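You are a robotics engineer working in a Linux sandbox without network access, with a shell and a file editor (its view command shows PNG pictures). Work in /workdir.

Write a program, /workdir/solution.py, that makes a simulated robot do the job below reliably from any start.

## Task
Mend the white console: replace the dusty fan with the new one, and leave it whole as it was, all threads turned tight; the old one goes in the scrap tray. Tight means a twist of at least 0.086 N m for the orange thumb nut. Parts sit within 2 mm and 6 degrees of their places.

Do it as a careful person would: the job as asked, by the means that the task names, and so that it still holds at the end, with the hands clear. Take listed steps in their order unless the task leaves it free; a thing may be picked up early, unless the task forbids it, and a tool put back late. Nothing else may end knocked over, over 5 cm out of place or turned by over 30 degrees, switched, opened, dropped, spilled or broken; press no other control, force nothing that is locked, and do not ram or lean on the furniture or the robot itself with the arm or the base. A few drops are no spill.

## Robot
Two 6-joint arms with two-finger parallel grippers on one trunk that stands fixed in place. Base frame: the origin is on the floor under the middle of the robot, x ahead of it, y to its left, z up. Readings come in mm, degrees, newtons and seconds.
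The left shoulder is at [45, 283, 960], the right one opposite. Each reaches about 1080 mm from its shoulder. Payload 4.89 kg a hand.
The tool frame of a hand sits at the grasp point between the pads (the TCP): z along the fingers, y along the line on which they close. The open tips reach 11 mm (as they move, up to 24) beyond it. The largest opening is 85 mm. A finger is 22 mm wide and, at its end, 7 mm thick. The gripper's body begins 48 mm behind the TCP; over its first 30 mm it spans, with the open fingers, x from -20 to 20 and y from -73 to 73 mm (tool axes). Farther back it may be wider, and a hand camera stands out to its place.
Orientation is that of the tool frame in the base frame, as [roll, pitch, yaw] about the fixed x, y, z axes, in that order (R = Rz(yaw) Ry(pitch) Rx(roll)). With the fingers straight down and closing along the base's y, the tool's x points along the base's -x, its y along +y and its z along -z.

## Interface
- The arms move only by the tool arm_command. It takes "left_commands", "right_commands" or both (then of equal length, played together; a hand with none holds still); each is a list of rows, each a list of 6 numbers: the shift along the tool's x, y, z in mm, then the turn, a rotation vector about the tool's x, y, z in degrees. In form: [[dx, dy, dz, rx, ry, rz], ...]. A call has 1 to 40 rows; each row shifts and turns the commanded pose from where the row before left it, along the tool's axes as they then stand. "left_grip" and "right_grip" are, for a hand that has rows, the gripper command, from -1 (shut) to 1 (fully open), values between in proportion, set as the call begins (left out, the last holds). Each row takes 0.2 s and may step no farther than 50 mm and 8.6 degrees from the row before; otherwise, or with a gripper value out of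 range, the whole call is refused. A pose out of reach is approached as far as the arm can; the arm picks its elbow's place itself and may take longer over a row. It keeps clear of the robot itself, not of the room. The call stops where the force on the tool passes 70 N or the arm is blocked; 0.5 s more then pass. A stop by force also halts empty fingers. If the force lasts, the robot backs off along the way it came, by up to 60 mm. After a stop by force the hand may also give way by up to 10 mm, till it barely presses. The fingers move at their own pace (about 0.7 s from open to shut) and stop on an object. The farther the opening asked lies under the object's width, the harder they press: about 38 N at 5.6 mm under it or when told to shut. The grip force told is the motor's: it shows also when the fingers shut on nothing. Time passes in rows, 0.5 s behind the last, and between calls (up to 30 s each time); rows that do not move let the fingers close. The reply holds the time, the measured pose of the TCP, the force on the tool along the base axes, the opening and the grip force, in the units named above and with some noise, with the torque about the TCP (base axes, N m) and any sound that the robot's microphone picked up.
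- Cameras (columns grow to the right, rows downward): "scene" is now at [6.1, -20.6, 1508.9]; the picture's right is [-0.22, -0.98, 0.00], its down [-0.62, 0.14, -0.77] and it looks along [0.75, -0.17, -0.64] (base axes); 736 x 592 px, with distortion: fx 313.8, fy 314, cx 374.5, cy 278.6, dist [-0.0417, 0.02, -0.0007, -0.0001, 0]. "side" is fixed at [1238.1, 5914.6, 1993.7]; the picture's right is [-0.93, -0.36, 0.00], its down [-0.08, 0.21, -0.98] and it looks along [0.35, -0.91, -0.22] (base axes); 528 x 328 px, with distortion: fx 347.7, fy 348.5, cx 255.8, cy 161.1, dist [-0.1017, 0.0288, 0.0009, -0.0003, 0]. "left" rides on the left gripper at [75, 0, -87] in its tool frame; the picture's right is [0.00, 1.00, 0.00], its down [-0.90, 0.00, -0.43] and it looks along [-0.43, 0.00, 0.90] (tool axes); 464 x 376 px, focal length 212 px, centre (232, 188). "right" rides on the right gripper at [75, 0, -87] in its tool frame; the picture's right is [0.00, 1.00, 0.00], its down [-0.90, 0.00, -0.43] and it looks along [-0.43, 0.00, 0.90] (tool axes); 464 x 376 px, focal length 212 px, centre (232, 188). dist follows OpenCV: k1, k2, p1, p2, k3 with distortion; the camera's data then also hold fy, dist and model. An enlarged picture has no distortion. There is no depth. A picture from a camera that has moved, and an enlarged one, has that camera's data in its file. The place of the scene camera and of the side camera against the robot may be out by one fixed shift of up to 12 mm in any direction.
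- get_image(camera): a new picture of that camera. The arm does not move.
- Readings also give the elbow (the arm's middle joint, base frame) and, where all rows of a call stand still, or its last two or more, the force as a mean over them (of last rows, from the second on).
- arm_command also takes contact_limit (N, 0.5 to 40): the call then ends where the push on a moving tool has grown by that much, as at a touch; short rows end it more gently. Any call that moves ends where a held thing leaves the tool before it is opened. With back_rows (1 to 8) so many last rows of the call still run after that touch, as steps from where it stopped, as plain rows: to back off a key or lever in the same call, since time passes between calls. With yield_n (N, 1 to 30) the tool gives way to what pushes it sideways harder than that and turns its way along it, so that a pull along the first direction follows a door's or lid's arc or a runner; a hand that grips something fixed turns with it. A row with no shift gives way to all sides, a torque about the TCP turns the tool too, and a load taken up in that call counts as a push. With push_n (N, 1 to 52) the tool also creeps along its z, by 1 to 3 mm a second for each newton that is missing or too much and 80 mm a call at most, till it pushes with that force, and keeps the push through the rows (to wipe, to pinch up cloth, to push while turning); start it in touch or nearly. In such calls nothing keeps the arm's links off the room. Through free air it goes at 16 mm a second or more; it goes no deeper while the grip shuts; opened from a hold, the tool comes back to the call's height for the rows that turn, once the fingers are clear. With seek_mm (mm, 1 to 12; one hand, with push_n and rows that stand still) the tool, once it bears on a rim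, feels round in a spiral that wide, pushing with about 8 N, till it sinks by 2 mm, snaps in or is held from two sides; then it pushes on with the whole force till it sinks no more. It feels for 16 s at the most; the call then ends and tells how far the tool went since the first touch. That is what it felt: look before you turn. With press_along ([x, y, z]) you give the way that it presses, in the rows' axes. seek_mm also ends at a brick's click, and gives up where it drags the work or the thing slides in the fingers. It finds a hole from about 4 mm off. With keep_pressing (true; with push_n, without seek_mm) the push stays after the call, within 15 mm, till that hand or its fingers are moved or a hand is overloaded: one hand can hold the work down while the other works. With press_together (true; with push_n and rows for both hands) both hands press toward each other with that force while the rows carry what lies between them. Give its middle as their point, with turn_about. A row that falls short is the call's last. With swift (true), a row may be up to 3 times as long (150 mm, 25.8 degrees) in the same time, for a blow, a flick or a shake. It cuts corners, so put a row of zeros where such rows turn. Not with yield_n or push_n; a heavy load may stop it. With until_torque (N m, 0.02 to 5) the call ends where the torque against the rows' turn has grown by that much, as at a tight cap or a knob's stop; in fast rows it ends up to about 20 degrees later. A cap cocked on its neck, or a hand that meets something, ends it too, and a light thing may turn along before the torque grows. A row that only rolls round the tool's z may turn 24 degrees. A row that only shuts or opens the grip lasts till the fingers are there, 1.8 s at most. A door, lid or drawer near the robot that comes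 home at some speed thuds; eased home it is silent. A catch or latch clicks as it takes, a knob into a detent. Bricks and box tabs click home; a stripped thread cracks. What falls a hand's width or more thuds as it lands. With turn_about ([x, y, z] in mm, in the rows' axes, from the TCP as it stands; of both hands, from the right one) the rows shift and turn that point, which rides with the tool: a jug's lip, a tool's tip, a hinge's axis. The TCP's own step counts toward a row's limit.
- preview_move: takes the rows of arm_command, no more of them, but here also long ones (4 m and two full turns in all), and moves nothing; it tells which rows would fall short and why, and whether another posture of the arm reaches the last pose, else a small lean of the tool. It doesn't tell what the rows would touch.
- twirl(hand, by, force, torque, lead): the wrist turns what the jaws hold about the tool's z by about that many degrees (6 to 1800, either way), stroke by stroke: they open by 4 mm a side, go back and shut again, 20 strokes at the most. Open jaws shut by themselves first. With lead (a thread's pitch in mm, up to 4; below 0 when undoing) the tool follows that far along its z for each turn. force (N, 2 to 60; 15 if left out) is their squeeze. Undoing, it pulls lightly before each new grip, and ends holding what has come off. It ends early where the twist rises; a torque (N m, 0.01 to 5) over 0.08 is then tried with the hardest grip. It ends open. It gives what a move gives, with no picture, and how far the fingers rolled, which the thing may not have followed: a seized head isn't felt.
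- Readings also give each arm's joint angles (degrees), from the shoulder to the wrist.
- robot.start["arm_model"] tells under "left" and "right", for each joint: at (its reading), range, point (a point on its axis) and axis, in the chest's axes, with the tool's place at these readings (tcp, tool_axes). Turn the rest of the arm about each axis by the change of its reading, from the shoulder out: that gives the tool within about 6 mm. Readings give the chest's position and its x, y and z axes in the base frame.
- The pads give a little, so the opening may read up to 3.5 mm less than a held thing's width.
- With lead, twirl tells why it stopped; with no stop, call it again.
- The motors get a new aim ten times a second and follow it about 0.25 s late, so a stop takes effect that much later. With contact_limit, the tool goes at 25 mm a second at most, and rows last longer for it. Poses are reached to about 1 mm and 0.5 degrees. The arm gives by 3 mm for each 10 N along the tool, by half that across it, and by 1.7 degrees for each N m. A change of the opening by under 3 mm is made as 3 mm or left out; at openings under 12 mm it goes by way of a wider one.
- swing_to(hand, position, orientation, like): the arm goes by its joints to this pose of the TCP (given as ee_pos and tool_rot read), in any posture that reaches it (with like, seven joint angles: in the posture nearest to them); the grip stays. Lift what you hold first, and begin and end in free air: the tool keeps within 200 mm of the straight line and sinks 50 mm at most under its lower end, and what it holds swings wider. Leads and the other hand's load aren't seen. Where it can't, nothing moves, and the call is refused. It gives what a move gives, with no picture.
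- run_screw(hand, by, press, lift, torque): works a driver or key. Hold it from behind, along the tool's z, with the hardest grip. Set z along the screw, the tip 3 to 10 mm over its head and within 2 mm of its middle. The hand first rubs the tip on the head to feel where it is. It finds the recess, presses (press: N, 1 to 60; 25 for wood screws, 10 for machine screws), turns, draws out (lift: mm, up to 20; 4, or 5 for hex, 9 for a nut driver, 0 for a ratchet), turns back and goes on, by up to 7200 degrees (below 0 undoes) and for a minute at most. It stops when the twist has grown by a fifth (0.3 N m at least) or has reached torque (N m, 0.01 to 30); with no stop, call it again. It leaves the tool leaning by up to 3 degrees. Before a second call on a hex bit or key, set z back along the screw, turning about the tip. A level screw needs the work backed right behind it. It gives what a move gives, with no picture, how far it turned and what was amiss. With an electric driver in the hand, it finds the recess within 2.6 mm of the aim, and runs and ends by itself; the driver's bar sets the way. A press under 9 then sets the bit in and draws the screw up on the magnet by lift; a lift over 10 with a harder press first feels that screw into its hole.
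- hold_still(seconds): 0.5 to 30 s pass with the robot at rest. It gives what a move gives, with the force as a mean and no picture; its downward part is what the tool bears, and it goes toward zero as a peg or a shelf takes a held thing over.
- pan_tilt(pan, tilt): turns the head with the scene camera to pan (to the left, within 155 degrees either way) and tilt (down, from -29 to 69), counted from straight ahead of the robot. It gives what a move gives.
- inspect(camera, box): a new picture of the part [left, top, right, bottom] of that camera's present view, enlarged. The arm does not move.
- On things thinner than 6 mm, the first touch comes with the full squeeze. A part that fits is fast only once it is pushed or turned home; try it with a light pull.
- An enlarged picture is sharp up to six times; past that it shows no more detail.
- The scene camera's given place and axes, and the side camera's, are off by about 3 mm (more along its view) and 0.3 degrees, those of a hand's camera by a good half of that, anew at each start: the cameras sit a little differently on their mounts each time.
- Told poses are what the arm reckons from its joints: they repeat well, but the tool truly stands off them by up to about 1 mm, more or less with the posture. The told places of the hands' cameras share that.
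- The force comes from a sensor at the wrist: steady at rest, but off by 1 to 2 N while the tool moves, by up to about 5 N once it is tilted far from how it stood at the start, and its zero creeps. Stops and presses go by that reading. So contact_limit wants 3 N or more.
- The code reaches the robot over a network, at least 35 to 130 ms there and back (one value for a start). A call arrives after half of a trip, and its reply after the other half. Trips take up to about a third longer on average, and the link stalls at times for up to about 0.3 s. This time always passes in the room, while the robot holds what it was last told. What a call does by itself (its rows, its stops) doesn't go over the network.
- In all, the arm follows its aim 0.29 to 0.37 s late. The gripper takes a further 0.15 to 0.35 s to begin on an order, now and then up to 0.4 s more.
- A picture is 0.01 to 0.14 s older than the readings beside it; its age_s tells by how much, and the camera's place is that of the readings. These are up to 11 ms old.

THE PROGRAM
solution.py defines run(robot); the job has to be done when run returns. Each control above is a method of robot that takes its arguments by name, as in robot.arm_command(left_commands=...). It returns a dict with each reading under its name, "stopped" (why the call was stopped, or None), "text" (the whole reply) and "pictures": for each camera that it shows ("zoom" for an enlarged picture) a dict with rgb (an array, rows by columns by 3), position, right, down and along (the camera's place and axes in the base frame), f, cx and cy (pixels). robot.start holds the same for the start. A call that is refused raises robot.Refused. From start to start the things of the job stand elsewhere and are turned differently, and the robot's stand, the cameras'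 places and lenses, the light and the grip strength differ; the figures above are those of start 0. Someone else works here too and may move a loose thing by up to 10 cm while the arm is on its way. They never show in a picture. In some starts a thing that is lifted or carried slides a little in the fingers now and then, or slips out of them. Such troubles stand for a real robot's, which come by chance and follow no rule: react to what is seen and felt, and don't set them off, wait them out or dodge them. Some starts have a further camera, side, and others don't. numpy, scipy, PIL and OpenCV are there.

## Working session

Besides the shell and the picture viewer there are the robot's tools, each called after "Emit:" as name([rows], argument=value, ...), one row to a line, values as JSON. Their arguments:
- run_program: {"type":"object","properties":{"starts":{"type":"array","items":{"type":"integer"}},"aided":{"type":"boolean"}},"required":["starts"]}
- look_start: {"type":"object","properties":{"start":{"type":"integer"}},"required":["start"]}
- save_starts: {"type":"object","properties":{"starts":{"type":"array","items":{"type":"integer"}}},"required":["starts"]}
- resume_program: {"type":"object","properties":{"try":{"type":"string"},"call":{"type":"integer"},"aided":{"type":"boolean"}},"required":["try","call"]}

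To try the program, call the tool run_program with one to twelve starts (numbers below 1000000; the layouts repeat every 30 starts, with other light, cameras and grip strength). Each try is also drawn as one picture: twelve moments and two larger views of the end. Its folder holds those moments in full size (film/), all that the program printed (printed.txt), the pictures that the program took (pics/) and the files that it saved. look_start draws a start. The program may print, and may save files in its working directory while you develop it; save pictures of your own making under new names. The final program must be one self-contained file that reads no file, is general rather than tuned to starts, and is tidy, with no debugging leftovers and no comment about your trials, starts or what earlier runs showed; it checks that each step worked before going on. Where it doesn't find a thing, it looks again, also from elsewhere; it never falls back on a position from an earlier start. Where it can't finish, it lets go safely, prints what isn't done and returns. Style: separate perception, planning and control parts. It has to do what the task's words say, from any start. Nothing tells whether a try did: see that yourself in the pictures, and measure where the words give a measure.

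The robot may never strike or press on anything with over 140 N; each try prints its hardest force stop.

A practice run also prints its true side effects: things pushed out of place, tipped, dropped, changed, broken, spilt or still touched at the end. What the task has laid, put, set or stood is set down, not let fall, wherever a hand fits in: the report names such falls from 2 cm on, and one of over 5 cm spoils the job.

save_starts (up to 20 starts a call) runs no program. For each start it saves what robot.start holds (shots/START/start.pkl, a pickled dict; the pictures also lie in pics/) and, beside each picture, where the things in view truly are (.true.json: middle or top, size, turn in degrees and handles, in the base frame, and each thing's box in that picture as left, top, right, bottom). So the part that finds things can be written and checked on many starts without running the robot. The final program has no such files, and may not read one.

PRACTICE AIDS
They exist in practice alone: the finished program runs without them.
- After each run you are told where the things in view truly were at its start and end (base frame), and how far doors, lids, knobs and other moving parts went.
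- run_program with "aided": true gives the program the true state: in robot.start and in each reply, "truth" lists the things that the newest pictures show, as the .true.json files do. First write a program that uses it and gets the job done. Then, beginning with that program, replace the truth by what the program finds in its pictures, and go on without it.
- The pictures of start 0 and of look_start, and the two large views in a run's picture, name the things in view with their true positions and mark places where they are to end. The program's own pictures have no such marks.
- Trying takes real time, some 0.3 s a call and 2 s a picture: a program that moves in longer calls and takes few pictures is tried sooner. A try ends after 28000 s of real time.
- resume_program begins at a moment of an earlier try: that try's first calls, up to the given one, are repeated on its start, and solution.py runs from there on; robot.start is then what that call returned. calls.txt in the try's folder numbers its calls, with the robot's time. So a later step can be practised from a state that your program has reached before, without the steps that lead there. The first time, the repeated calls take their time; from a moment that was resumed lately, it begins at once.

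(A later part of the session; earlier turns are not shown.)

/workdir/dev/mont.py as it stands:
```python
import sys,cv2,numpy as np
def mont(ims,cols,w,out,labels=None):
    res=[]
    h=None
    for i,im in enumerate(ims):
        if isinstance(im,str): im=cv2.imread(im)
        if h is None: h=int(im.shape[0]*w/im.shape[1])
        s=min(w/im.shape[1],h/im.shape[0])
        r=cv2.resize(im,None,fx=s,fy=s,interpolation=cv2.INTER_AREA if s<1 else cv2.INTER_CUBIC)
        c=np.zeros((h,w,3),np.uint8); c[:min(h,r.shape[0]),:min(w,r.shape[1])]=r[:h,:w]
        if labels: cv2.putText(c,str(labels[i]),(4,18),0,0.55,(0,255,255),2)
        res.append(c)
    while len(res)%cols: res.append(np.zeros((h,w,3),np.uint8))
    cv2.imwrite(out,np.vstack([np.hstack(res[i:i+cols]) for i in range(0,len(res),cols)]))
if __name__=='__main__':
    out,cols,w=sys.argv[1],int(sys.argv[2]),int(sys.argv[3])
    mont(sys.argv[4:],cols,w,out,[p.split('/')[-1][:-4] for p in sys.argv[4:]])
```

Emit:
run_program(starts=[126,127,128,129,130,131,132,133,134,135,136,137])

```text
start 126: the program ran to its end; ended at 787 s after 379 calls; force stops 0; side effects: none; picture: runs/078_start126/film.png
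truly, at the start (base frame, mm): new fan middle [506.0, 42.0, 757.0], turned 168.0 degrees; fan hatch middle [711.0, -39.0, 821.0], turned -45.0 degrees; scrap top [626.0, 180.0, 754.0], turned -45.0 degrees; yellow small plug middle [534.0, 323.0, 749.0], turned 135.0 degrees; yellow lead middle [633.0, 423.0, 747.0]; scrap tray middle [626.0, 180.0, 762.0], turned -45.0 degrees; blue flat plug middle [512.0, 355.0, 749.0], turned 135.0 degrees; blue lead middle [614.0, 457.0, 747.0]; purple small plug middle [478.0, 375.0, 749.0], turned 135.0 degrees; purple lead middle [578.0, 474.0, 747.0]; lead mat middle [582.0, 479.0, 742.0], turned -45.0 degrees; console leaflet middle [900.0, 237.0, 873.0], turned -51.0 degrees; red flat plug middle [457.0, 408.0, 749.0], turned 135.0 degrees; red lead middle [559.0, 509.0, 747.0]; yellow flat plug middle [735.0, 524.0, 749.0], turned -45.0 degrees; green small plug middle [423.0, 428.0, 749.0], turned 135.0 degrees
truly, at the end (base frame, mm): new fan middle [711.0, -39.0, 783.0], turned 135.0 degrees; fan hatch middle [710.0, -39.0, 821.0], turned -45.0 degrees; dusty fan middle [625.0, 182.0, 761.0], turned -45.0 degrees; scrap top [626.0, 180.0, 754.0], turned -45.0 degrees; white console middle [710.0, -39.0, 784.0], turned -45.0 degrees; console work board middle [732.0, -18.0, 749.0], turned -45.0 degrees; scrap tray middle [626.0, 180.0, 762.0], turned -45.0 degrees; console leaflet middle [900.0, 237.0, 873.0], turned -51.0 degrees; green lead middle [523.0, 528.0, 747.0]
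The second nut is tight: it holds a twist of 0.13 N m.
The first nut is tight: it holds a twist of 0.13 N m.
The new fan is in, the console is closed, and the dusty fan lies in the scrap tray.

start 127: the program ran to its end; ended at 809 s after 397 calls; force stops 0; side effects: none; picture: runs/078_start127/film.png
truly, at the start (base frame, mm): new fan middle [548.0, 128.0, 757.0], turned 46.0 degrees; fan hatch middle [817.0, -4.0, 821.0], turned -45.0 degrees; scrap top [732.0, 216.0, 754.0], turned -45.0 degrees; yellow small plug middle [640.0, 358.0, 749.0], turned 135.0 degrees; blue flat plug middle [618.0, 391.0, 749.0], turned 135.0 degrees; scrap tray middle [732.0, 216.0, 762.0], turned -45.0 degrees; purple small plug middle [584.0, 410.0, 749.0], turned 135.0 degrees; red flat plug middle [563.0, 443.0, 749.0], turned 135.0 degrees; yellow lead middle [739.0, 458.0, 747.0]; green small plug middle [529.0, 463.0, 749.0], turned 135.0 degrees; blue lead middle [720.0, 492.0, 747.0]; purple lead middle [684.0, 510.0, 747.0]; lead mat middle [688.0, 514.0, 742.0], turned -45.0 degrees; red lead middle [665.0, 544.0, 747.0]; green lead middle [629.0, 563.0, 747.0]; yellow flat plug middle [841.0, 560.0, 749.0], turned -45.0 degrees
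truly, at the end (base frame, mm): new fan middle [816.0, -3.0, 783.0], turned 45.0 degrees; fan hatch middle [816.0, -3.0, 821.0], turned -45.0 degrees; dusty fan middle [723.0, 208.0, 761.0], turned 45.0 degrees; scrap top [732.0, 216.0, 754.0], turned -45.0 degrees; white console middle [816.0, -3.0, 784.0], turned -45.0 degrees; console work board middle [838.0, 18.0, 749.0], turned -45.0 degrees; scrap tray middle [732.0, 216.0, 762.0], turned -45.0 degrees; console leaflet middle [1012.0, 252.0, 873.0], turned -40.0 degrees
The second nut is tight: it holds a twist of 0.13 N m.
The first nut is tight: it holds a twist of 0.12 N m.
The new fan is in, the console is closed, and the dusty fan lies in the scrap tray.

start 128: the program ran to its end; ended at 871 s after 422 calls; force stops 0; side effects: none; picture: runs/078_start128/film.png
truly, at the start (base frame, mm): new fan middle [636.0, -23.0, 757.0], turned -161.0 degrees; fan hatch middle [852.0, -110.0, 821.0], turned -45.0 degrees; scrap top [708.0, 88.0, 754.0], turned 164.0 degrees; yellow small plug middle [675.0, 252.0, 749.0], turned 135.0 degrees; blue flat plug middle [654.0, 285.0, 749.0], turned 135.0 degrees; purple small plug middle [619.0, 304.0, 749.0], turned 135.0 degrees; red flat plug middle [599.0, 337.0, 749.0], turned 135.0 degrees; scrap tray middle [708.0, 88.0, 762.0], turned 164.0 degrees; green small plug middle [565.0, 357.0, 749.0], turned 135.0 degrees; yellow lead middle [775.0, 352.0, 747.0]; purple lead middle [719.0, 404.0, 747.0]; blue lead middle [755.0, 386.0, 747.0]; lead mat middle [723.0, 408.0, 742.0], turned -45.0 degrees; red lead middle [700.0, 438.0, 747.0]; green lead middle [665.0, 457.0, 747.0]; yellow flat plug middle [876.0, 454.0, 749.0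], turned -45.0 degrees
truly, at the end (base frame, mm): new fan middle [852.0, -109.0, 783.0], turned -135.0 degrees; fan hatch middle [852.0, -110.0, 821.0], turned -45.0 degrees; dusty fan middle [706.0, 89.0, 761.0], turned -106.0 degrees; scrap top [708.0, 88.0, 754.0], turned 164.0 degrees; white console middle [852.0, -110.0, 784.0], turned -45.0 degrees; console work board middle [873.0, -88.0, 749.0], turned -45.0 degrees; scrap tray middle [708.0, 88.0, 762.0], turned 164.0 degrees; console leaflet middle [1047.0, 156.0, 873.0], turned -49.0 degrees
Setback: the guard slipped out of the fingers.
The second nut is tight: it holds a twist of 0.13 N m.
The first nut is tight: it holds a twist of 0.20 N m.
The new fan is in, the console is closed, and the dusty fan lies in the scrap tray.

start 129: the program ran to its end; ended at 859 s after 412 calls; force stops 0; side effects: none; picture: runs/078_start129/film.png
truly, at the start (base frame, mm): new fan middle [514.0, 4.0, 757.0], turned 22.0 degrees; fan hatch middle [746.0, -74.0, 821.0], turned -45.0 degrees; scrap top [661.0, 145.0, 754.0], turned -45.0 degrees; scrap tray middle [661.0, 145.0, 762.0], turned -45.0 degrees; yellow small plug middle [569.0, 288.0, 749.0], turned 135.0 degrees; blue flat plug middle [548.0, 320.0, 749.0], turned 135.0 degrees; yellow lead middle [669.0, 387.0, 747.0]; purple small plug middle [513.0, 339.0, 749.0], turned 135.0 degrees; blue lead middle [649.0, 421.0, 747.0]; white console middle [746.0, -74.0, 784.0], turned -45.0 degrees; purple lead middle [613.0, 439.0, 747.0]; lead mat middle [617.0, 443.0, 742.0], turned -45.0 degrees; red flat plug middle [493.0, 372.0, 749.0], turned 135.0 degrees; red lead middle [594.0, 474.0, 747.0]; green small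 plug middle [459.0, 392.0, 749.0], turned 135.0 degrees; console work board middle [767.0, -53.0, 749.0], turned -45.0 degrees
truly, at the end (base frame, mm): new fan middle [746.0, -75.0, 783.0], turned 45.0 degrees; fan hatch middle [745.0, -75.0, 821.0], turned -45.0 degrees; dusty fan middle [659.0, 146.0, 761.0], turned 45.0 degrees; scrap top [661.0, 145.0, 754.0], turned -45.0 degrees; white console middle [745.0, -75.0, 784.0], turned -45.0 degrees; console work board middle [767.0, -53.0, 749.0], turned -45.0 degrees; scrap tray middle [661.0, 145.0, 762.0], turned -45.0 degrees; console leaflet middle [1022.0, 161.0, 873.0], turned -59.0 degrees
Setback: the hatch slipped out of the fingers.
The second nut is tight: it holds a twist of 0.12 N m.
The first nut is tight: it holds a twist of 0.14 N m.
Setback: the hatch slipped out of the fingers.
The new fan is in, the console is closed, and the dusty fan lies in the scrap tray.

start 130: the program ran to its end; ended at 847 s after 394 calls; force stops 0; side effects: none; picture: runs/078_start130/film.png
truly, at the start (base frame, mm): new fan middle [509.0, 61.0, 757.0], turned 16.0 degrees; fan hatch middle [746.0, -4.0, 821.0], turned -45.0 degrees; scrap top [661.0, 216.0, 754.0], turned -45.0 degrees; yellow small plug middle [569.0, 358.0, 749.0], turned 135.0 degrees; blue flat plug middle [548.0, 391.0, 749.0], turned 135.0 degrees; purple small plug middle [513.0, 410.0, 749.0], turned 135.0 degrees; white console middle [746.0, -4.0, 784.0], turned -45.0 degrees; scrap tray middle [661.0, 216.0, 762.0], turned -45.0 degrees; yellow lead middle [669.0, 458.0, 747.0]; red flat plug middle [493.0, 443.0, 749.0], turned 135.0 degrees; blue lead middle [649.0, 492.0, 747.0]; purple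 lead middle [613.0, 510.0, 747.0]; lead mat middle [617.0, 514.0, 742.0], turned -45.0 degrees; green small plug middle [459.0, 463.0, 749.0], turned 135.0 degrees; red lead middle [594.0, 544.0, 747.0]; console work board middle [767.0, 18.0, 749.0], turned -45.0 degrees
truly, at the end (base frame, mm): new fan middle [746.0, -3.0, 783.0], turned 45.0 degrees; fan hatch middle [746.0, -4.0, 821.0], turned -45.0 degrees; dusty fan middle [660.0, 216.0, 761.0], turned -45.0 degrees; scrap top [661.0, 216.0, 754.0], turned -45.0 degrees; white console middle [746.0, -4.0, 784.0], turned -45.0 degrees; console work board middle [767.0, 18.0, 749.0], turned -45.0 degrees; scrap tray middle [661.0, 216.0, 762.0], turned -45.0 degrees; console leaflet middle [977.0, 276.0, 873.0], turned -54.0 degrees; green lead middle [559.0, 563.0, 747.0]; green small plug middle [459.0, 463.0, 749.0], turned 135.0 degrees
The second nut is tight: it holds a twist of 0.12 N m.
The first nut is tight: it holds a twist of 0.15 N m.
The new fan is in, the console is closed, and the dusty fan lies in the scrap tray.

start 131: the program ran to its end; ended at 907 s after 427 calls; force stops 0; side effects: none; picture: runs/078_start131/film.png
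truly, at the start (base frame, mm): new fan middle [550.0, 141.0, 757.0], turned -13.0 degrees; fan hatch middle [746.0, 67.0, 821.0], turned -45.0 degrees; scrap top [661.0, 286.0, 754.0], turned -45.0 degrees; scrap tray middle [661.0, 286.0, 762.0], turned -45.0 degrees; yellow small plug middle [569.0, 429.0, 749.0], turned 135.0 degrees; blue flat plug middle [548.0, 461.0, 749.0], turned 135.0 degrees; purple small plug middle [513.0, 481.0, 749.0], turned 135.0 degrees; yellow lead middle [669.0, 529.0, 747.0]; red flat plug middle [493.0, 514.0, 749.0], turned 135.0 degrees; blue lead middle [649.0, 563.0, 747.0]; console leaflet middle [925.0, 408.0, 873.0], turned -36.0 degrees; purple lead middle [613.0, 580.0, 747.0]; green small plug middle [459.0, 534.0, 749.0], turned 135.0 degrees; lead mat middle [617.0, 585.0, 742.0], turned -45.0 degrees; white console middle [746.0, 67.0, 784.0], turned -45.0 degrees; red lead middle [594.0, 615.0, 747.0]
truly, at the end (base frame, mm): new fan middle [746.0, 66.0, 783.0], turned -45.0 degrees; fan hatch middle [746.0, 66.0, 821.0], turned -45.0 degrees; dusty fan middle [652.0, 278.0, 761.0], turned 45.0 degrees; scrap top [661.0, 286.0, 754.0], turned -45.0 degrees; white console middle [746.0, 66.0, 784.0], turned -45.0 degrees; console work board middle [767.0, 88.0, 749.0], turned -45.0 degrees; scrap tray middle [661.0, 286.0, 762.0], turned -45.0 degrees; green small plug middle [459.0, 534.0, 749.0], turned 135.0 degrees; console leaflet middle [925.0, 408.0, 873.0], turned -36.0 degrees; red flat plug middle [493.0, 514.0, 749.0], turned 135.0 degrees; green lead middle [559.0, 634.0, 747.0]; purple small plug middle [513.0, 481.0, 749.0], turned 135.0 degrees; red lead middle [594.0, 615.0, 747.0]
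Setback: the dust filter slipped out of the fingers.
Setback: the new fan slipped out of the fingers.
The second nut is tight: it holds a twist of 0.13 N m.
The first nut is tight: it holds a twist of 0.15 N m.
The new fan is in, the console is closed, and the dusty fan lies in the scrap tray.

start 132: the program ran to its end; ended at 817 s after 375 calls; force stops 0; side effects: none; picture: runs/078_start132/film.png
truly, at the start (base frame, mm): new fan middle [612.0, 101.0, 757.0], turned 15.0 degrees; fan hatch middle [852.0, -39.0, 821.0], turned -45.0 degrees; scrap top [767.0, 180.0, 754.0], turned -45.0 degrees; purple small plug middle [619.0, 375.0, 749.0], turned 135.0 degrees; blue flat plug middle [654.0, 355.0, 749.0], turned 135.0 degrees; yellow small plug middle [675.0, 323.0, 749.0], turned 135.0 degrees; red flat plug middle [599.0, 408.0, 749.0], turned 135.0 degrees; green small plug middle [565.0, 428.0, 749.0], turned 135.0 degrees; scrap tray middle [767.0, 180.0, 762.0], turned -45.0 degrees; purple lead middle [719.0, 474.0, 747.0]; yellow lead middle [775.0, 423.0, 747.0]; blue lead middle [755.0, 457.0, 747.0]; lead mat middle [723.0, 479.0, 742.0], turned -45.0 degrees; red lead middle [700.0, 509.0, 747.0]; green lead middle [665.0, 528.0, 747.0]
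truly, at the end (base frame, mm): new fan middle [852.0, -39.0, 783.0], turned 45.0 degrees; fan hatch middle [852.0, -39.0, 821.0], turned -45.0 degrees; dusty fan middle [758.0, 173.0, 761.0], turned 45.0 degrees; scrap top [767.0, 180.0, 754.0], turned -45.0 degrees; white console middle [852.0, -39.0, 784.0], turned -45.0 degrees; console work board middle [873.0, -18.0, 749.0], turned -45.0 degrees; scrap tray middle [767.0, 180.0, 762.0], turned -45.0 degrees; console leaflet middle [1037.0, 275.0, 873.0], turned -46.0 degrees
The second nut is tight: it holds a twist of 0.13 N m.
The first nut is tight: it holds a twist of 0.12 N m.
The new fan is in, the console is closed, and the dusty fan lies in the scrap tray.

start 133: the program ran to its end; ended at 812 s after 386 calls; force stops 0; side effects: none; picture: runs/078_start133/film.png
truly, at the start (base frame, mm): new fan middle [520.0, 134.0, 757.0], turned 48.0 degrees; fan hatch middle [746.0, -4.0, 821.0], turned -45.0 degrees; scrap top [661.0, 216.0, 754.0], turned -45.0 degrees; scrap tray middle [661.0, 216.0, 762.0], turned -45.0 degrees; yellow small plug middle [569.0, 358.0, 749.0], turned 135.0 degrees; blue flat plug middle [548.0, 391.0, 749.0], turned 135.0 degrees; purple small plug middle [513.0, 410.0, 749.0], turned 135.0 degrees; white console middle [746.0, -4.0, 784.0], turned -45.0 degrees; red flat plug middle [493.0, 443.0, 749.0], turned 135.0 degrees; green small plug middle [459.0, 463.0, 749.0], turned 135.0 degrees; console work board middle [767.0, 18.0, 749.0], turned -45.0 degrees; yellow lead middle [669.0, 458.0, 747.0]; blue lead middle [649.0, 492.0, 747.0]; purple lead middle [613.0, 510.0, 747.0]
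truly, at the end (base frame, mm): new fan middle [746.0, -3.0, 783.0], turned 45.0 degrees; fan hatch middle [746.0, -3.0, 821.0], turned -45.0 degrees; dusty fan middle [660.0, 217.0, 761.0], turned -45.0 degrees; scrap top [661.0, 216.0, 754.0], turned -45.0 degrees; white console middle [746.0, -3.0, 784.0], turned -45.0 degrees; console work board middle [767.0, 18.0, 749.0], turned -45.0 degrees; scrap tray middle [661.0, 216.0, 762.0], turned -45.0 degrees; console leaflet middle [1046.0, 167.0, 873.0], turned -38.0 degrees; green lead middle [559.0, 563.0, 747.0]; green small plug middle [459.0, 463.0, 749.0], turned 135.0 degrees
The second nut is tight: it holds a twist of 0.14 N m.
The first nut is tight: it holds a twist of 0.12 N m.
The new fan is in, the console is closed, and the dusty fan lies in the scrap tray.

start 134: the program ran to its end; ended at 705 s after 308 calls; force stops 0; side effects: none; picture: runs/078_start134/film.png
truly, at the start (base frame, mm): new fan middle [511.0, -3.0, 757.0], turned -22.0 degrees; fan hatch middle [711.0, -110.0, 821.0], turned -45.0 degrees; scrap top [626.0, 110.0, 754.0], turned -45.0 degrees; scrap tray middle [626.0, 110.0, 762.0], turned -45.0 degrees; white console middle [711.0, -110.0, 784.0], turned -45.0 degrees; yellow small plug middle [534.0, 252.0, 749.0], turned 135.0 degrees; blue flat plug middle [512.0, 285.0, 749.0], turned 135.0 degrees; purple small plug middle [478.0, 304.0, 749.0], turned 135.0 degrees; console work board middle [732.0, -88.0, 749.0], turned -45.0 degrees; red flat plug middle [457.0, 337.0, 749.0], turned 135.0 degrees; yellow lead middle [633.0, 352.0, 747.0]; green small plug middle [423.0, 357.0, 749.0], turned 135.0 degrees; blue lead middle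 [614.0, 386.0, 747.0]; purple lead middle [578.0, 404.0, 747.0]; lead mat middle [582.0, 408.0, 742.0], turned -45.0 degrees; red lead middle [559.0, 438.0, 747.0]
truly, at the end (base frame, mm): new fan middle [711.0, -110.0, 783.0], turned -45.0 degrees; fan guard middle [755.0, -130.0, 800.0], turned -45.0 degrees; dust filter middle [360.0, 145.0, 747.0], turned -45.0 degrees; orange thumb nut middle [440.0, 49.0, 755.0], turned -70.0 degrees; orange thumb nut middle [499.0, 90.0, 755.0], turned -70.0 degrees; fan hatch middle [873.0, -315.0, 759.0], turned -45.0 degrees; dusty fan middle [626.0, 112.0, 761.0], turned -45.0 degrees; scrap top [626.0, 110.0, 754.0], turned -45.0 degrees; white console middle [711.0, -110.0, 784.0], turned -45.0 degrees; console work board middle [732.0, -88.0, 749.0], turned -45.0 degrees; console leaflet middle [934.0, 138.0, 873.0], turned -55.0 degrees; scrap tray middle [626.0, 110.0, 762.0], turned -45.0 degrees
Setback: the guard slipped out of the fingers.
Setback: something is in the way of the fingers at the guard.
Setback: something is in the way of the fingers at the guard.
Setback: something is in the way of the fingers at the guard.
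Setback: something is in the way of the fingers at the guard.
Setback: something is in the way of the fingers at the guard.
Setback: something is in the way of the fingers at the guard.
Stopped: something is in the way of the fingers at the guard. Not done: fit the guard; fit the second nut; fit the first nut; fit the dust filter; fit the hatch; check the work.

start 135: the program ran to its end; ended at 803 s after 382 calls; force stops 0; side effects: none; picture: runs/078_start135/film.png
truly, at the start (base frame, mm): new fan middle [500.0, -43.0, 757.0], turned 127.0 degrees; fan hatch middle [746.0, -145.0, 821.0], turned -45.0 degrees; scrap top [661.0, 74.0, 754.0], turned -45.0 degrees; scrap tray middle [661.0, 74.0, 762.0], turned -45.0 degrees; yellow small plug middle [569.0, 217.0, 749.0], turned 135.0 degrees; blue flat plug middle [548.0, 249.0, 749.0], turned 135.0 degrees; purple small plug middle [513.0, 269.0, 749.0], turned 135.0 degrees; yellow lead middle [669.0, 317.0, 747.0]; red flat plug middle [493.0, 302.0, 749.0], turned 135.0 degrees; blue lead middle [649.0, 351.0, 747.0]; white console middle [746.0, -145.0, 784.0], turned -45.0 degrees; purple lead middle [613.0, 368.0, 747.0]; green small plug middle [459.0, 322.0, 749.0], turned 135.0 degrees; lead mat middle [617.0, 373.0, 742.0], turned -45.0 degrees; console work board middle [767.0, -124.0, 749.0], turned -45.0 degrees; red lead middle [594.0, 403.0, 747.0]
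truly, at the end (base frame, mm): new fan middle [747.0, -145.0, 783.0], turned 135.0 degrees; fan hatch middle [746.0, -145.0, 821.0], turned -45.0 degrees; dusty fan middle [661.0, 75.0, 761.0], turned -45.0 degrees; scrap top [661.0, 74.0, 754.0], turned -45.0 degrees; white console middle [746.0, -145.0, 784.0], turned -45.0 degrees; console work board middle [767.0, -124.0, 749.0], turned -45.0 degrees; scrap tray middle [661.0, 74.0, 762.0], turned -45.0 degrees; console leaflet middle [1030.0, 83.0, 873.0], turned -61.0 degrees
The second nut is tight: it holds a twist of 0.13 N m.
The first nut is tight: it holds a twist of 0.14 N m.
The new fan is in, the console is closed, and the dusty fan lies in the scrap tray.

start 136: the program ran to its end; ended at 885 s after 416 calls; force stops 0; side effects: none; picture: runs/078_start136/film.png
truly, at the start (base frame, mm): new fan middle [598.0, 40.0, 757.0], turned -159.0 degrees; fan hatch middle [817.0, -74.0, 821.0], turned -45.0 degrees; scrap top [732.0, 145.0, 754.0], turned -45.0 degrees; yellow small plug middle [640.0, 288.0, 749.0], turned 135.0 degrees; purple small plug middle [584.0, 339.0, 749.0], turned 135.0 degrees; blue flat plug middle [618.0, 320.0, 749.0], turned 135.0 degrees; red flat plug middle [563.0, 372.0, 749.0], turned 135.0 degrees; green small plug middle [529.0, 392.0, 749.0], turned 135.0 degrees; scrap tray middle [732.0, 145.0, 762.0], turned -45.0 degrees; white console middle [817.0, -74.0, 784.0], turned -45.0 degrees
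truly, at the end (base frame, mm): new fan middle [817.0, -74.0, 783.0], turned 135.0 degrees; fan hatch middle [817.0, -74.0, 821.0], turned -45.0 degrees; dusty fan middle [730.0, 146.0, 761.0], turned -45.0 degrees; scrap top [732.0, 145.0, 754.0], turned -45.0 degrees; white console middle [817.0, -74.0, 784.0], turned -45.0 degrees; console work board middle [838.0, -53.0, 749.0], turned -45.0 degrees; scrap tray middle [732.0, 145.0, 762.0], turned -45.0 degrees; console leaflet middle [1090.0, 140.0, 873.0], turned -33.0 degrees
Setback: something is in the way of the fingers at the new fan.
The second nut is tight: it holds a twist of 0.13 N m.
The first nut is tight: it holds a twist of 0.23 N m.
The new fan is in, the console is closed, and the dusty fan lies in the scrap tray.

start 137: the program ran to its end; ended at 762 s after 375 calls; force stops 0; side effects: none; picture: runs/078_start137/film.png
truly, at the start (base frame, mm): new fan middle [496.0, 0.0, 756.0], turned 138.0 degrees; fan hatch middle [711.0, -39.0, 821.0], turned -45.0 degrees; scrap top [626.0, 180.0, 754.0], turned -45.0 degrees; yellow small plug middle [534.0, 323.0, 749.0], turned 135.0 degrees; blue flat plug middle [512.0, 355.0, 749.0], turned 135.0 degrees; purple small plug middle [478.0, 375.0, 749.0], turned 135.0 degrees; red flat plug middle [457.0, 408.0, 749.0], turned 135.0 degrees; scrap tray middle [626.0, 180.0, 762.0], turned -45.0 degrees; green small plug middle [423.0, 428.0, 749.0], turned 135.0 degrees; yellow lead middle [633.0, 423.0, 747.0]; purple lead middle [578.0, 474.0, 747.0]; blue lead middle [614.0, 457.0, 747.0]; lead mat middle [582.0, 479.0, 742.0], turned -45.0 degrees; red lead middle [559.0, 509.0, 747.0]; white console middle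 [711.0, -39.0, 784.0], turned -45.0 degrees; green lead middle [523.0, 528.0, 747.0]
truly, at the end (base frame, mm): new fan middle [711.0, -39.0, 783.0], turned -135.0 degrees; fan hatch middle [711.0, -39.0, 821.0], turned -45.0 degrees; dusty fan middle [625.0, 181.0, 761.0], turned -45.0 degrees; scrap top [626.0, 180.0, 754.0], turned -45.0 degrees; white console middle [711.0, -39.0, 784.0], turned -45.0 degrees; console work board middle [732.0, -18.0, 749.0], turned -45.0 degrees; scrap tray middle [626.0, 180.0, 762.0], turned -45.0 degrees; console leaflet middle [919.0, 295.0, 873.0], turned -40.0 degrees; green lead middle [523.0, 528.0, 747.0]
The second nut is tight: it holds a twist of 0.14 N m.
The first nut is tight: it holds a twist of 0.15 N m.
The new fan is in, the console is closed, and the dusty fan lies in the scrap tray.
```

```bash
cd /workdir; cat dev/t18.py; ls runs/078_start134 runs/078_start134/film; ls runs/078_start134/pics | tail -40; cat runs/078_start134/printed.txt; tail -90 runs/078_start134/calls.txt | cut -c1-220
```

```text
import sys,glob,cv2,os
sys.path.insert(0,'dev')
from mont import mont
# the last plain picture before the filter goes in, for each start
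ims=[];L=[]
for run in sys.argv[1:]:
    d='runs/'+run
    fs=sorted(glob.glob(d+'/pics/*_right.png'))
    # from the end: rest, hatch check, hatch carry, filter check, filter carry, nut check
    f=fs[-6]; z=f.replace('_right','_zoom')
    im=cv2.imread(f); ims.append(im); L.append(run[4:]+' '+os.path.basename(f))
mont(ims,4,400,'dev/t.png',L)
runs/078_start134:
calls.txt
film
film.png
pics
printed.txt
solution.py

runs/078_start134/film:
00_0s.png
01_26s.png
02_69s.png
03_92s.png
04_120s.png
05_173s.png
06_216s.png
07_299s.png
08_372s.png
09_465s.png
10_662s.png
11_705s.png
275_zoom.json
275_zoom.png
278_zoom.json
278_zoom.png
280_zoom.json
280_zoom.png
282_zoom.json
282_zoom.png
284_zoom.json
284_zoom.png
288_zoom.json
288_zoom.png
290_zoom.json
290_zoom.png
292_right.json
292_right.png
295_zoom.json
295_zoom.png
297_zoom.json
297_zoom.png
306_zoom.json
306_zoom.png
308_zoom.json
308_zoom.png
317_zoom.json
317_zoom.png
319_zoom.json
319_zoom.png
327_zoom.json
327_zoom.png
329_zoom.json
329_zoom.png
338_zoom.json
338_zoom.png
340_zoom.json
340_zoom.png
348_zoom.json
348_zoom.png
350_zoom.json
350_zoom.png
Setback: the guard slipped out of the fingers.
Setback: something is in the way of the fingers at the guard.
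Setback: something is in the way of the fingers at the guard.
Setback: something is in the way of the fingers at the guard.
Setback: something is in the way of the fingers at the guard.
Setback: something is in the way of the fingers at the guard.
Setback: something is in the way of the fingers at the guard.
Stopped: something is in the way of the fingers at the guard. Not done: fit the guard; fit the second nut; fit the first nut; fit the dust filter; fit the hatch; check the work.
219 483.9 s inspect
220 496.0 s arm_command
221 497.6 s arm_command
222 497.7 s inspect
223 499.2 s arm_command
224 499.4 s inspect
225 510.1 s arm_command
226 512.0 s arm_command
227 512.2 s get_image
228 523.1 s arm_command
229 523.3 s inspect
230 524.8 s arm_command
231 524.9 s inspect
232 535.0 s arm_command
233 536.5 s arm_command
234 536.6 s inspect
235 538.1 s arm_command
236 538.2 s inspect
237 547.9 s arm_command
238 548.0 s inspect
239 549.6 s arm_command
240 549.7 s inspect
241 560.5 s arm_command
242 562.1 s arm_command
243 562.2 s inspect
244 563.7 s arm_command
245 563.9 s inspect
246 575.0 s arm_command
247 575.1 s get_image
248 584.9 s arm_command
249 586.8 s arm_command
250 587.0 s inspect
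251 588.5 s arm_command
252 588.6 s inspect
253 595.4 s arm_command
254 597.3 s arm_command
255 599.7 s arm_command
256 601.6 s arm_command
257 602.7 s arm_command
258 605.2 s arm_command
259 607.2 s arm_command
260 607.3 s inspect
261 608.8 s arm_command
262 608.9 s inspect
263 615.7 s arm_command
264 617.7 s arm_command
265 619.8 s arm_command
266 621.7 s arm_command
267 622.8 s arm_command
268 625.3 s arm_command
269 627.2 s arm_command
270 627.4 s inspect
271 628.9 s arm_command
272 629.0 s inspect
273 635.6 s arm_command
274 637.5 s arm_command
275 639.6 s arm_command
276 641.6 s arm_command
277 642.7 s arm_command
278 645.1 s arm_command
279 647.1 s arm_command
280 647.2 s inspect
281 648.8 s arm_command
282 648.9 s inspect
283 655.8 s arm_command
284 657.7 s arm_command
285 659.9 s arm_command
286 661.7 s arm_command
287 662.9 s arm_command
288 665.2 s arm_command
289 667.2 s arm_command
290 667.3 s inspect
291 668.9 s arm_command
292 669.0 s inspect
293 675.6 s arm_command
294 677.6 s arm_command
295 679.7 s arm_command
296 681.4 s arm_command
297 682.5 s arm_command
298 684.9 s arm_command
299 686.8 s arm_command
300 686.9 s inspect
301 688.5 s arm_command
302 688.6 s inspect
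303 695.5 s arm_command
304 697.4 s arm_command
305 699.5 s arm_command
306 701.5 s arm_command
307 702.8 s arm_command
308 704.5 s arm_command
```

View /workdir/runs/078_start134/film.png

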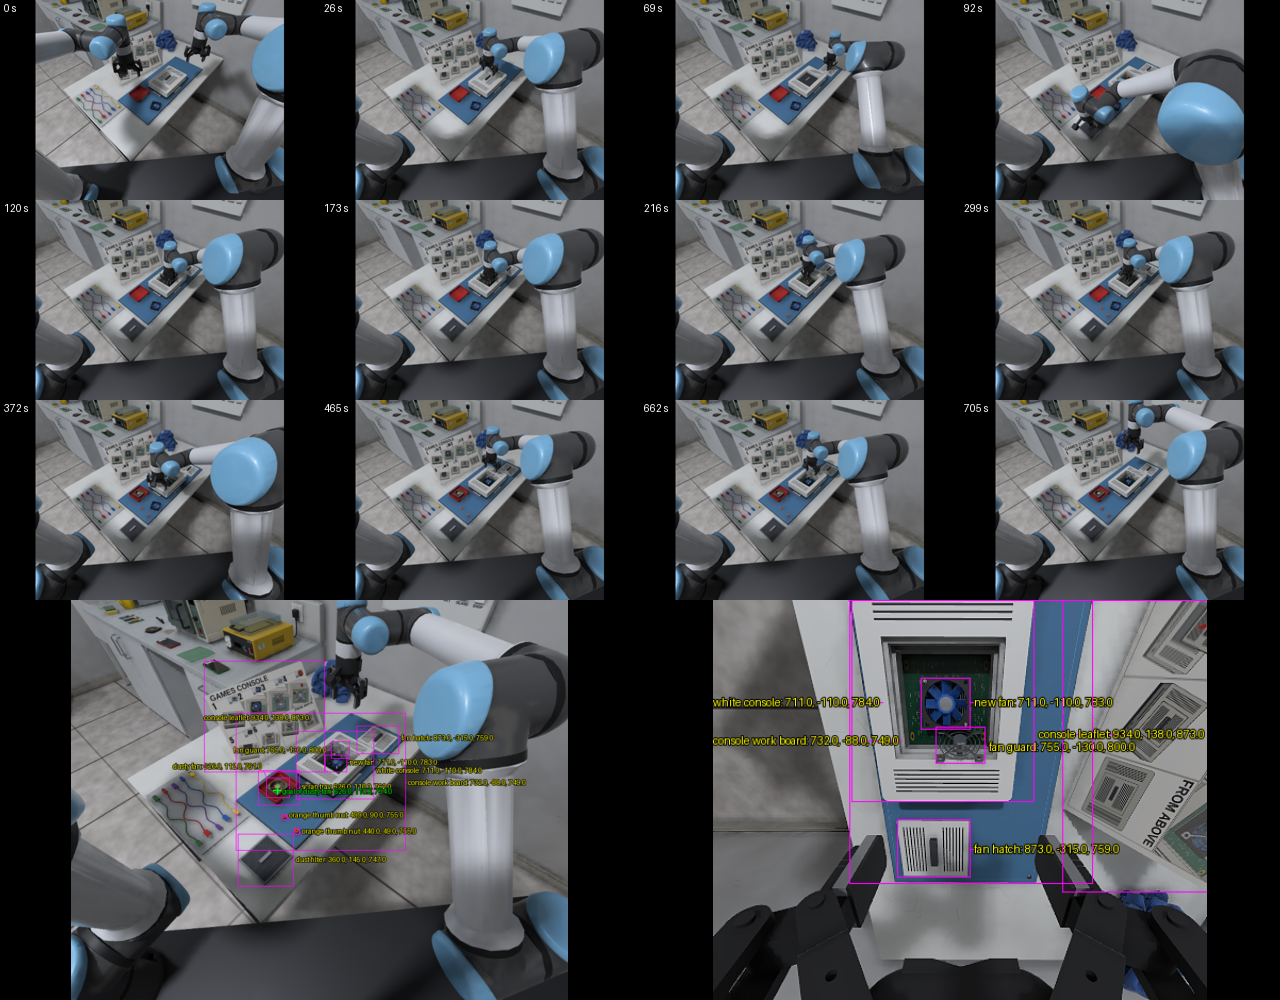

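```bash
cd /workdir && cat src/60_job.py | sed -n 1,420p
```

```text
# ======================================================================================================
# The job
# ======================================================================================================

USUAL_TOP = 818.0           # about the height of the console's top on a work bench: where the search begins
HANDOVER = (-170.0, -30.0, 80.0)    # where the hands pass a part to each other, in the console's frame
HANDOVER_TILT = 25.0        # the part is tilted up toward the left hand, to spare that arm's wrist
STAND = pose((-95, 0, 0), 180)  # where a fallen part is set right again, in the console's frame
TIGHT = 0.12                # N m; the job asks for 0.086 at least
STROKE = 2 * WRIST_STOP
THREAD_LENGTH = 4.0         # a nut takes this far over its seat
ATTEMPTS = 7


class Job:
    def __init__(self, robot):
        self.robot = robot
        self.arm, self.helper = Arm(robot, "right"), Arm(robot, "left")
        self.console = None
        self.spots = {}
        blades = circle((0, 0), 12, 12)
        self.hatch = Part("hatch", HATCH, is_grey, box((0, 0), (60, 60), 6), raised(pose(), HATCH_SEAT), 6, 25)
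        self.filter = Part("dust filter", FILTER, is_grey, box((0, 0), (40, 40), 6), raised(pose(), FILTER_SEAT), 12)
        self.guard = Part("guard", GUARD, is_grey, circle((0, 0), 4, 6), raised(pose(), GUARD_SEAT), 10)
        self.old_fan = Part("dusty fan", FAN, is_brown, blades, raised(pose(), FAN_SEAT), 25)
        self.new_fan = Part("new fan", FAN, is_blue, blades, raised(pose(), FAN_SEAT), 25)
        self.nuts = [Part(f"{which} nut", NUT, is_orange, circle((0, 0), 5, 7), rim=8, push=6)
                     for which in ("first", "second")]
        self.tray = Part("scrap tray", TRAY, is_red, box((0, 0), (48, 43), 15))
        self.stack = [self.hatch, self.filter, *self.nuts, self.guard]
        self.parts = [self.hatch, self.filter, self.guard, self.old_fan, self.new_fan, *self.nuts, self.tray]
        for part in (*self.stack, self.old_fan):
            part.seated = True

    def steps(self):
        """The job as a list of what is to be done, the method that does it, and that method's arguments."""
        return [("find the console", self.find_console), ("look over the bench", self.survey),
                *[(f"take out the {part.name}", self.take_out, part) for part in self.stack],
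                ("put the dusty fan in the scrap tray", self.scrap),
                *[(f"fit the {part.name}", self.put_in, part) for part in [self.new_fan, *self.stack[::-1]]],
                ("check the work", self.check)]

    @staticmethod
    def attempt(method, *arguments):
        for _ in range(ATTEMPTS):
            try:
                return method(*arguments)
            except Mishap as mishap:
                reason = str(mishap)
                print(f"Setback: {reason}.")
        raise Unfinished(reason)

    # ---- Getting about

    @property
    def top(self):
        return self.console[2, 3]

    def travel(self, target, opening=None):
        self.arm.travel(target, self.top + TRAVEL, opening)

    def hover(self, place, height=TRAVEL):
        """Brings the hand over a place and facing it, as near as it reaches, and opens it if it is empty."""
        place = trued(place, 12)
        distance = (self.top + height + tilt_of(place) - place[2, 3]) / place[2, 2]
        tool = self.arm.reach.leaned(place @ pose((0, 0, distance)) @ DOWN, place[:3, 3], tilt_of(place))
        self.travel(self.arm.reach.drawn_in(tool), None if self.arm.load else WIDE_OPEN)

    def carry_over(self, place):
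        """Brings the held part over a place, turned as it is to lie there."""
        self.travel(self.arm.reach.drawn_in(at_height(place @ inverse(self.arm.held), self.top + TRAVEL), 4))

    def things(self, but=None):
        """The kinds and places of the console and of what lies about it."""
        lying = [part for part in self.parts if part.place is not None and not part.seated]
        return [(CONSOLE, self.console)] + [(p.kind, p.place) for p in lying if p not in (but, self.arm.load)]

    def walls(self, but=None):
        """Points on the edges of the console's opening and of the other things."""
        return np.vstack([carry(self.console, WELL_EDGES), *[outline(*thing) for thing in self.things(but)]])

    def obstacles(self, but=None):
        """Points on the walls, and on the knobs or bare studs in the console."""
        knobs = [carry(part.seat, circle((0, 0), 9 if part.seated else 2, 9)[:, :3])
                 for part in (*self.nuts, self.guard) if part.seat is not None and not (part is but and part.seated)]
        return np.vstack([self.walls(but), *[carry(self.console, knob) for knob in knobs]])

    def best_grasp(self, part, place):
        return best_grasp(part.kind, place, self.arm.reach, yaw_of(self.console), self.obstacles(part))

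    # ---- Finding the console

    def console_guesses(self):
        """Places that look like the console, in the first pictures and then in new ones from elsewhere."""
        plane = pose((550, -150, USUAL_TOP))
        pictures = self.robot.start["pictures"]
        views = [View(pictures["scene"]), self.arm.view_of(pictures["right"]), self.helper.view_of(pictures["left"])]
        self.helper.travel(pose(REST) @ DOWN, REST[2])
        for bearing in (0, 45, -45, 20):
            guesses = sorted((spot_console(view, plane, 650) for view in views), key=lambda guess: -guess[0])
            yield from (place for likeness, place in guesses if likeness > 0.35)
            station = at_height(pose(self.arm.reach.foot, bearing) @ pose((550, 0, 0)), USUAL_TOP + 220)
            self.arm.travel(station @ DOWN, station[2, 3], WIDE_OPEN)
            views = [self.arm.look(), View(self.robot.get_image(camera="scene")["pictures"]["scene"])]

    def find_console(self):
        for guess in self.console_guesses():
            self.console = turned_near(guess, heading(self.arm.reach.outward(guess)) - 90, 180)
            self.hover(self.console @ pose((-80, 0, 0)), OVERVIEW)
            view = self.arm.look()
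            likeness, place = max((spot_console(view, raised(self.console, height), 60, 2.5)
                                   for height in range(-36, 37, 12)), key=lambda guess: guess[0])
            if likeness > 0.4:
                self.console = turned_near(place, yaw_of(self.console), 180)
                self.arm.balance = white_balance(view, self.console)
                if self.measure_console():
                    return
        raise Unfinished("the console is not to be seen")

    def measure_console(self):
        """Finds the console's exact pose and the camera's error, by a touch and by pictures from two sides."""
        self.hover(self.console, TRAVEL + 25)
        self.arm.travel(self.console @ pose((-95, 0, TRAVEL)) @ DOWN, self.top + TRAVEL + 25, 14)
        if not self.arm.feel_down_to(self.top):
            return False
        self.console = at_height(self.console, self.arm.tool[2, 3] - tip_reach(self.arm.width))
        views, places = [], []
        for turn in (180, 0):
            self.hover(self.console @ pose(yaw=turn), TRAVEL + 12)
            views.append(self.arm.look())
            guesses = [raised(self.console, height) for height in (-4, -2, 0, 2, 4)]
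            found = locate(views[-1], CLOSED_CONSOLE, guesses, 12, 4, FREE, count=2)[0]
            if found.merit < CLOSED_CONSOLE.good:
                return False
            places.append(found.place)
        self.arm.camera_error, self.console = calibrate(views, places, self.top)
        return True

    def sight_console(self, view):
        """Follows the console in the little play that its cradle leaves it."""
        fits = [fit([view], CONSOLE, self.console, LYING), *locate(view, CONSOLE, [self.console], 8, 1, LYING, count=5)]
        found = max(fits, key=lambda f: f.merit - 0.01 * apart(f.place, self.console))
        if found.merit >= CONSOLE.good:
            self.console = found.place

    # ---- Finding the other things

    def levels(self, part):
        """The heights on which a part may lie."""
        levels = [BOARD_TOP, BENCH_TOP]
        if part.seat is not None:
            levels += [BOARD_TOP + TRAY_FLOOR, part.seat[2, 3], part.seat[2, 3] + part.rim, 0.0]
        return self.top + np.unique(levels)

    def stations(self):
        offsets = (-130, 0), (-390, -50), (260, 0), (-500, 0), (-260, 90), (0, -120)
        return [self.console @ pose((x, y, 0)) for x, y in offsets]

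    def floor_at(self, place):
        """The lowest and the highest level on which a fallen thing may stand at a place."""
        u, v = np.abs(carry(inverse(self.console), place[:3, 3])[:2])
        if max(u, v) < WELL_HALF:
            return self.top + FAN_SEAT, self.top
        if u < CONSOLE.half[0] and v < CONSOLE.half[1]:
            return self.top + FILTER_SEAT, self.top
        return self.top + BENCH_TOP, self.top + BOARD_TOP + 8

    def spot(self, view, part, tilted=False):
        """The likely places of a part in a picture taken from high up."""
        below = pose(view.camera[:3, 3] + 90 * view.camera[:3, 2], yaw_of(self.console))
        fits = locate(view, part.kind, [at_height(below, level) for level in self.levels(part)], 260, 180, FREE)
        if tilted and not part.kind.is_nut:
            fits += locate_tilted(view, part.kind, at_height(levelled(view.tool), self.top - 30), 120, self.floor_at)
        places = [other.place for other in self.nuts if part.kind.is_nut and other is not part]
        known = len(places)
        for found in sorted(fits, key=lambda f: 0.002 * tilt_of(f.place) - f.merit):
            if (found.merit > part.kind.good - 0.2 and part.has_colour(view, found.place)
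                    and all(view.pixels_apart(found.place, place) > 8 for place in places)):
                places.append(found.place)
        return places[known:]

    def survey(self):
        """Finds the new fan, the tray, and spots for the part in the hand and for those that are to come out."""
        wanted = [part for part in self.parts if part is self.arm.load or part.seated and part in self.stack]
        ground = Ground()
        for station, margin in zip(self.stations(), (8, 8, 8, 8, 4, 0)):
            self.hover(station, OVERVIEW)
            view = self.arm.look()
            ground.add(view, self.console)
            for part in (self.new_fan, self.tray):
                if part.place is None:
                    part.place = next(iter(self.spot(view, part)), None)
            spots = parking_plan(ground, self.console, self.arm.reach, [p.kind for p in wanted], self.things(), margin)
            if spots and self.new_fan.place is not None and self.tray.place is not None:
                self.spots.update(zip(wanted, spots))
                return
        raise Unfinished("the new fan, the scrap tray or room for the parts is not to be seen")

    def examine(self, part, guess):
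        """The exact fit of a loose part that lies about at a guess, flat or tilted and with either side up, or None."""
        views = []
        for shift in (self.arm.mount[0, 3], 0):
            try:
                self.hover(eased(guess, 30) @ pose((shift, 0, 0)))
            except Blocked:
                return None
            views.append(self.arm.look(part.kind.surround(guess, 16)))
        found = self.likeliest(part, views[-1], locate_loose(views, part.kind, guess, self.levels(part)))
        if found is None and part.kind.tumbles:
            plane = at_height(levelled(guess), self.top - 30)
            found = self.likeliest(part, views[-1], locate_leaning(views, part.kind, plane, self.floor_at))
        return found

    def likeliest(self, part, view, fits):
        """The best of the fits that lie above the bench's top, with a preference for flat ones, or None."""
        fits = [f for f in fits if carry(f.place, f.kind.corners)[:, 2].min() > self.top + BENCH_TOP - 5]
        return part.best_of(view, sorted(fits, key=lambda f: 0.02 * min(tilt_of(f.place), 4) - f.merit))

    def guesses(self, part):
        """Where a loose part may be: where it last was, and then where it shows from high up."""
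        if not part.dropped:
            yield part.place
        last = pose(part.place[:3, 3], yaw_of(self.console))
        for station in [last, *[last @ pose((x, y, 0)) for x, y in ((90, 0), (-90, 0), (0, -80), (0, 80))],
                        *self.stations()]:
            self.hover(station, OVERVIEW)
            yield from self.spot(self.arm.look(), part, tilted=True)[:2]

    def find(self, part):
        for guess in self.guesses(part):
            guess = self.best_grasp(part, guess)
            for side in (0, 180):
                found = self.examine(part, guess @ pose(yaw=side))
                if found is not None:
                    part.kind, part.dropped = found.kind, False
                    part.place = turned_near(trued(found.place), yaw_of(part.place), part.kind.period)
                    return
        raise Unfinished(f"the {part.name} is not to be seen")

    def sight_in_console(self, part):
        """Looks for a part in its seat, and tells whether it is there."""
        self.hover(self.console)
        view = self.arm.look()
        self.sight_console(view)
        if part.seat is None:
            self.assign_studs(view)
        part.place = self.console @ part.seat
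        if part.kind.radius < 50:
            view = self.arm.look(part.kind.surround(part.place, 8))
        found = part.best_of(view, locate(view, part.kind, [part.place], 3, 4, LYING if part.kind.is_nut else FREE))
        if found is not None:
            part.place = found.place
        return found is not None

    def assign_studs(self, view):
        seats = [pose((x, y, NUT_SEAT)) for x, y in product((-STUD_PITCH, STUD_PITCH), repeat=2)]
        seats = [seat for seat in seats if self.nuts[0].has_colour(view, self.console @ seat)]
        if len(seats) != len(self.nuts):
            raise Mishap("the two thumb nuts are not to be seen")
        for nut, seat in zip(self.nuts, seats):
            nut.seat, nut.place = seat, self.console @ seat

    # ---- Taking and laying down

    def take(self, part):
        """Gets a part into the fingers, right side up if it is to be used again."""
        if self.arm.load is not part:
            self.pick_up(part)
        if part.kind in RIGHTED and part is not self.old_fan:
            self.turn_over(part)

    def is_at_seat(self, part):
        return apart(part.place, self.console @ part.seat) < 8

    def pick_up(self, part):
        """Takes hold of a part and lifts it clear, wherever it is."""
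        if not (part.seated and self.sight_in_console(part)):
            part.seated = False
            self.find(part)
            if part.kind.is_nut:
                self.recover(part)
            elif part.kind.tumbles and self.free(part):
                self.find(part)
            part.seated = self.is_at_seat(part)
        if part.seated and part.kind.is_nut:
            self.unscrew(part)
        else:
            self.close_on(part)
        self.lift()
        if tilt_of(self.arm.tool @ self.arm.held) > 3:
            self.carry_over(levelled(self.arm.tool @ self.arm.held))

    def lift(self, height=TRAVEL):
        """Draws the held part gently out of what it sits in, and then up to a height over the console's top."""
        part = self.arm.load
        if self.arm.feel(-part.rim - 0.4 * part.push, limit=1.6 * part.push):
            self.arm.release()
            raise Mishap(f"the {part.name} is stuck")
        part.seated = False
        height = max(self.top + height, self.arm.tool[2, 3] + 10)
        self.arm.move(self.arm.reach.drawn_in(at_height(self.arm.tool, height), 4))

    def reach_round(self, part, grasp):
        """Brings the open fingers down on both sides of a part."""
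        above = grasp @ approach_of(part.kind)
        height = max(self.top + TRAVEL + tilt_of(above) / 2, above[2, 3] + 8)
        self.travel(self.arm.reach.drawn_in(at_height(above, height), 4), opening_for(part.kind))
        if self.arm.creep_to(above):
            self.arm.settle(above, 0.45 if part.kind.is_nut else 1.0)
            self.arm.advance((inverse(self.arm.tool) @ grasp)[2, 3], limit=6)
        if (inverse(self.arm.tool) @ grasp)[2, 3] > part.kind.grip_slack:
            raise Mishap(f"something is in the way of the fingers at the {part.name}")

    def close_on(self, part):
        place = self.best_grasp(part, trued(part.place))
        part.place = place if part.kind.is_nut else turned_near(place, yaw_of(part.place), 180)
        grasp = grasp_in_reach(part.kind, place, self.arm.reach)
        if self.arm.reach.spare(grasp) < 0:
            raise Unfinished(f"the {part.name} is out of reach")
        self.reach_round(part, grasp)
        self.arm.grip(part)

    def measure_held(self, view=None):
        """Finds how the part sits in the fingers, and tells whether it could be made out."""
        kind = self.arm.load.kind
        if view is None or kind.radius < 50:
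            view = self.arm.look(kind.surround(self.arm.tool @ self.arm.held, 8))
        found = locate_held(view.behind(), kind, view.tool @ self.arm.held)
        if found is not None:
            self.arm.held = inverse(view.tool) @ found.place
        return found is not None

    def set_down(self, tool):
        """Lowers the held part until it stands, about where the tool has this pose, and lets go of it.

        Tells whether it did.
        """
        part = self.arm.load
        self.travel(raised(tool, 30))
        touched = self.arm.feel(44, step=1.2)
        if not touched or self.arm.tool[2, 3] > tool[2, 3] + 8:
            return False
        self.arm.release(6 if part is self.old_fan else 11)
        part.place = levelled(part.place)
        self.arm.move(self.arm.reach.drawn_in(raised(self.arm.tool, 30), 2))
        return True

    def lay_aside(self):
        """Lays the held part on its spot."""
        part = self.arm.load
        if part not in self.spots or part.kind in RIGHTED:
            self.survey()
        spot = max((self.spots[part] @ pose(yaw=turn) for turn in (0, 180)),
                   key=lambda place: min(self.arm.reach.spare(place @ inverse(self.arm.held)), 15))
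        self.carry_over(spot)
        if not part.kind.is_nut:
            self.measure_held()
        if not self.set_down(spot @ inverse(self.arm.held)):
            del self.spots[part]
            raise Mishap(f"the spot for the {part.name} is not free")

    def take_out(self, part):
        self.take(part)
        self.lay_aside()

    def scrap(self):
        self.take(self.old_fan)
        self.find(self.tray)
        self.measure_held()
        tool = pose_in_tray(levelled(self.tray.place), self.arm.held, self.arm.reach, yaw_of(self.console),
                            self.obstacles())
        if tool is None:
            raise Unfinished("the scrap tray is out of reach")
        if not (self.set_down(tool) and self.fan_is_in_tray()):
            raise Mishap("the dusty fan did not come to lie on the tray's floor")

    def fan_is_in_tray(self):
        self.find(self.tray)
        self.find(self.old_fan)
        corners = carry(inverse(self.tray.place) @ self.old_fan.place, FAN.corners)
        return (np.abs(corners) < (*TRAY.half, TRAY.height)).all()

    # ---- Freeing a fan or a guard that has fallen into a gap or a corner

    def free(self, part):
        """Moves a part where the hand has no room for the usual hold on it, and tells whether it did."""
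        walls, wide = self.walls(part), by_its_outside(part.kind)
        room = clearance(self.best_grasp(part, part.place) @ grasp_of(part.kind), opening_for(part.kind), walls)
        leans = tilt_of(part.place) > STEEP
        if leans and room < min(clearance(grasp_of_leaning(wide, part.place)[1], opening_for(wide), walls), -2):
            self.hoist(part)
        elif not leans and room < -2 and apart(part.place, self.console) < WELL_HALF:
            self.slide(part)
        else:
            return False
        return True

    def slide(self, part):
        """Presses lightly on a part that lies in a corner of the console, and draws it square toward the middle."""
        tool = pose(part.place[:3, 3], yaw_of(self.console)) @ pose((0, 0, part.kind.height + tip_reach(0))) @ DOWN
        self.travel(raised(tool, 10), 0)
        if self.arm.feel(16):
            turn = 1.5 * wrap(yaw_of(part.place) - yaw_of(self.console), 90)    # the finger tips slip a little
            end = pose((self.console - tool)[:3, 3] * [0.85, 0.85, 0]) @ self.arm.tool @ pose(yaw=turn)
            self.arm.play([STILL] * 3 + rows_between(self.arm.tool, end, 1.5), push_n=6)

    def hoist(self, part):
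        """Draws a part out by its raised end, and lays it flat on the console's top."""
        part.kind = by_its_outside(part.kind)
        part.place, grasp = grasp_of_leaning(part.kind, part.place)
        self.reach_round(part, grasp)
        self.arm.grip(part)
        self.arm.creep_to(pose(15 * part.place[:3, 0]) @ self.arm.tool)
        self.lift(2 * TRAVEL)
        if not self.set_down(raised(self.console @ STAND @ inverse(self.arm.held), 8)):
            self.lay_aside()

    # ---- Turning over a part that has landed upside down

    def turn_over(self, part):
```

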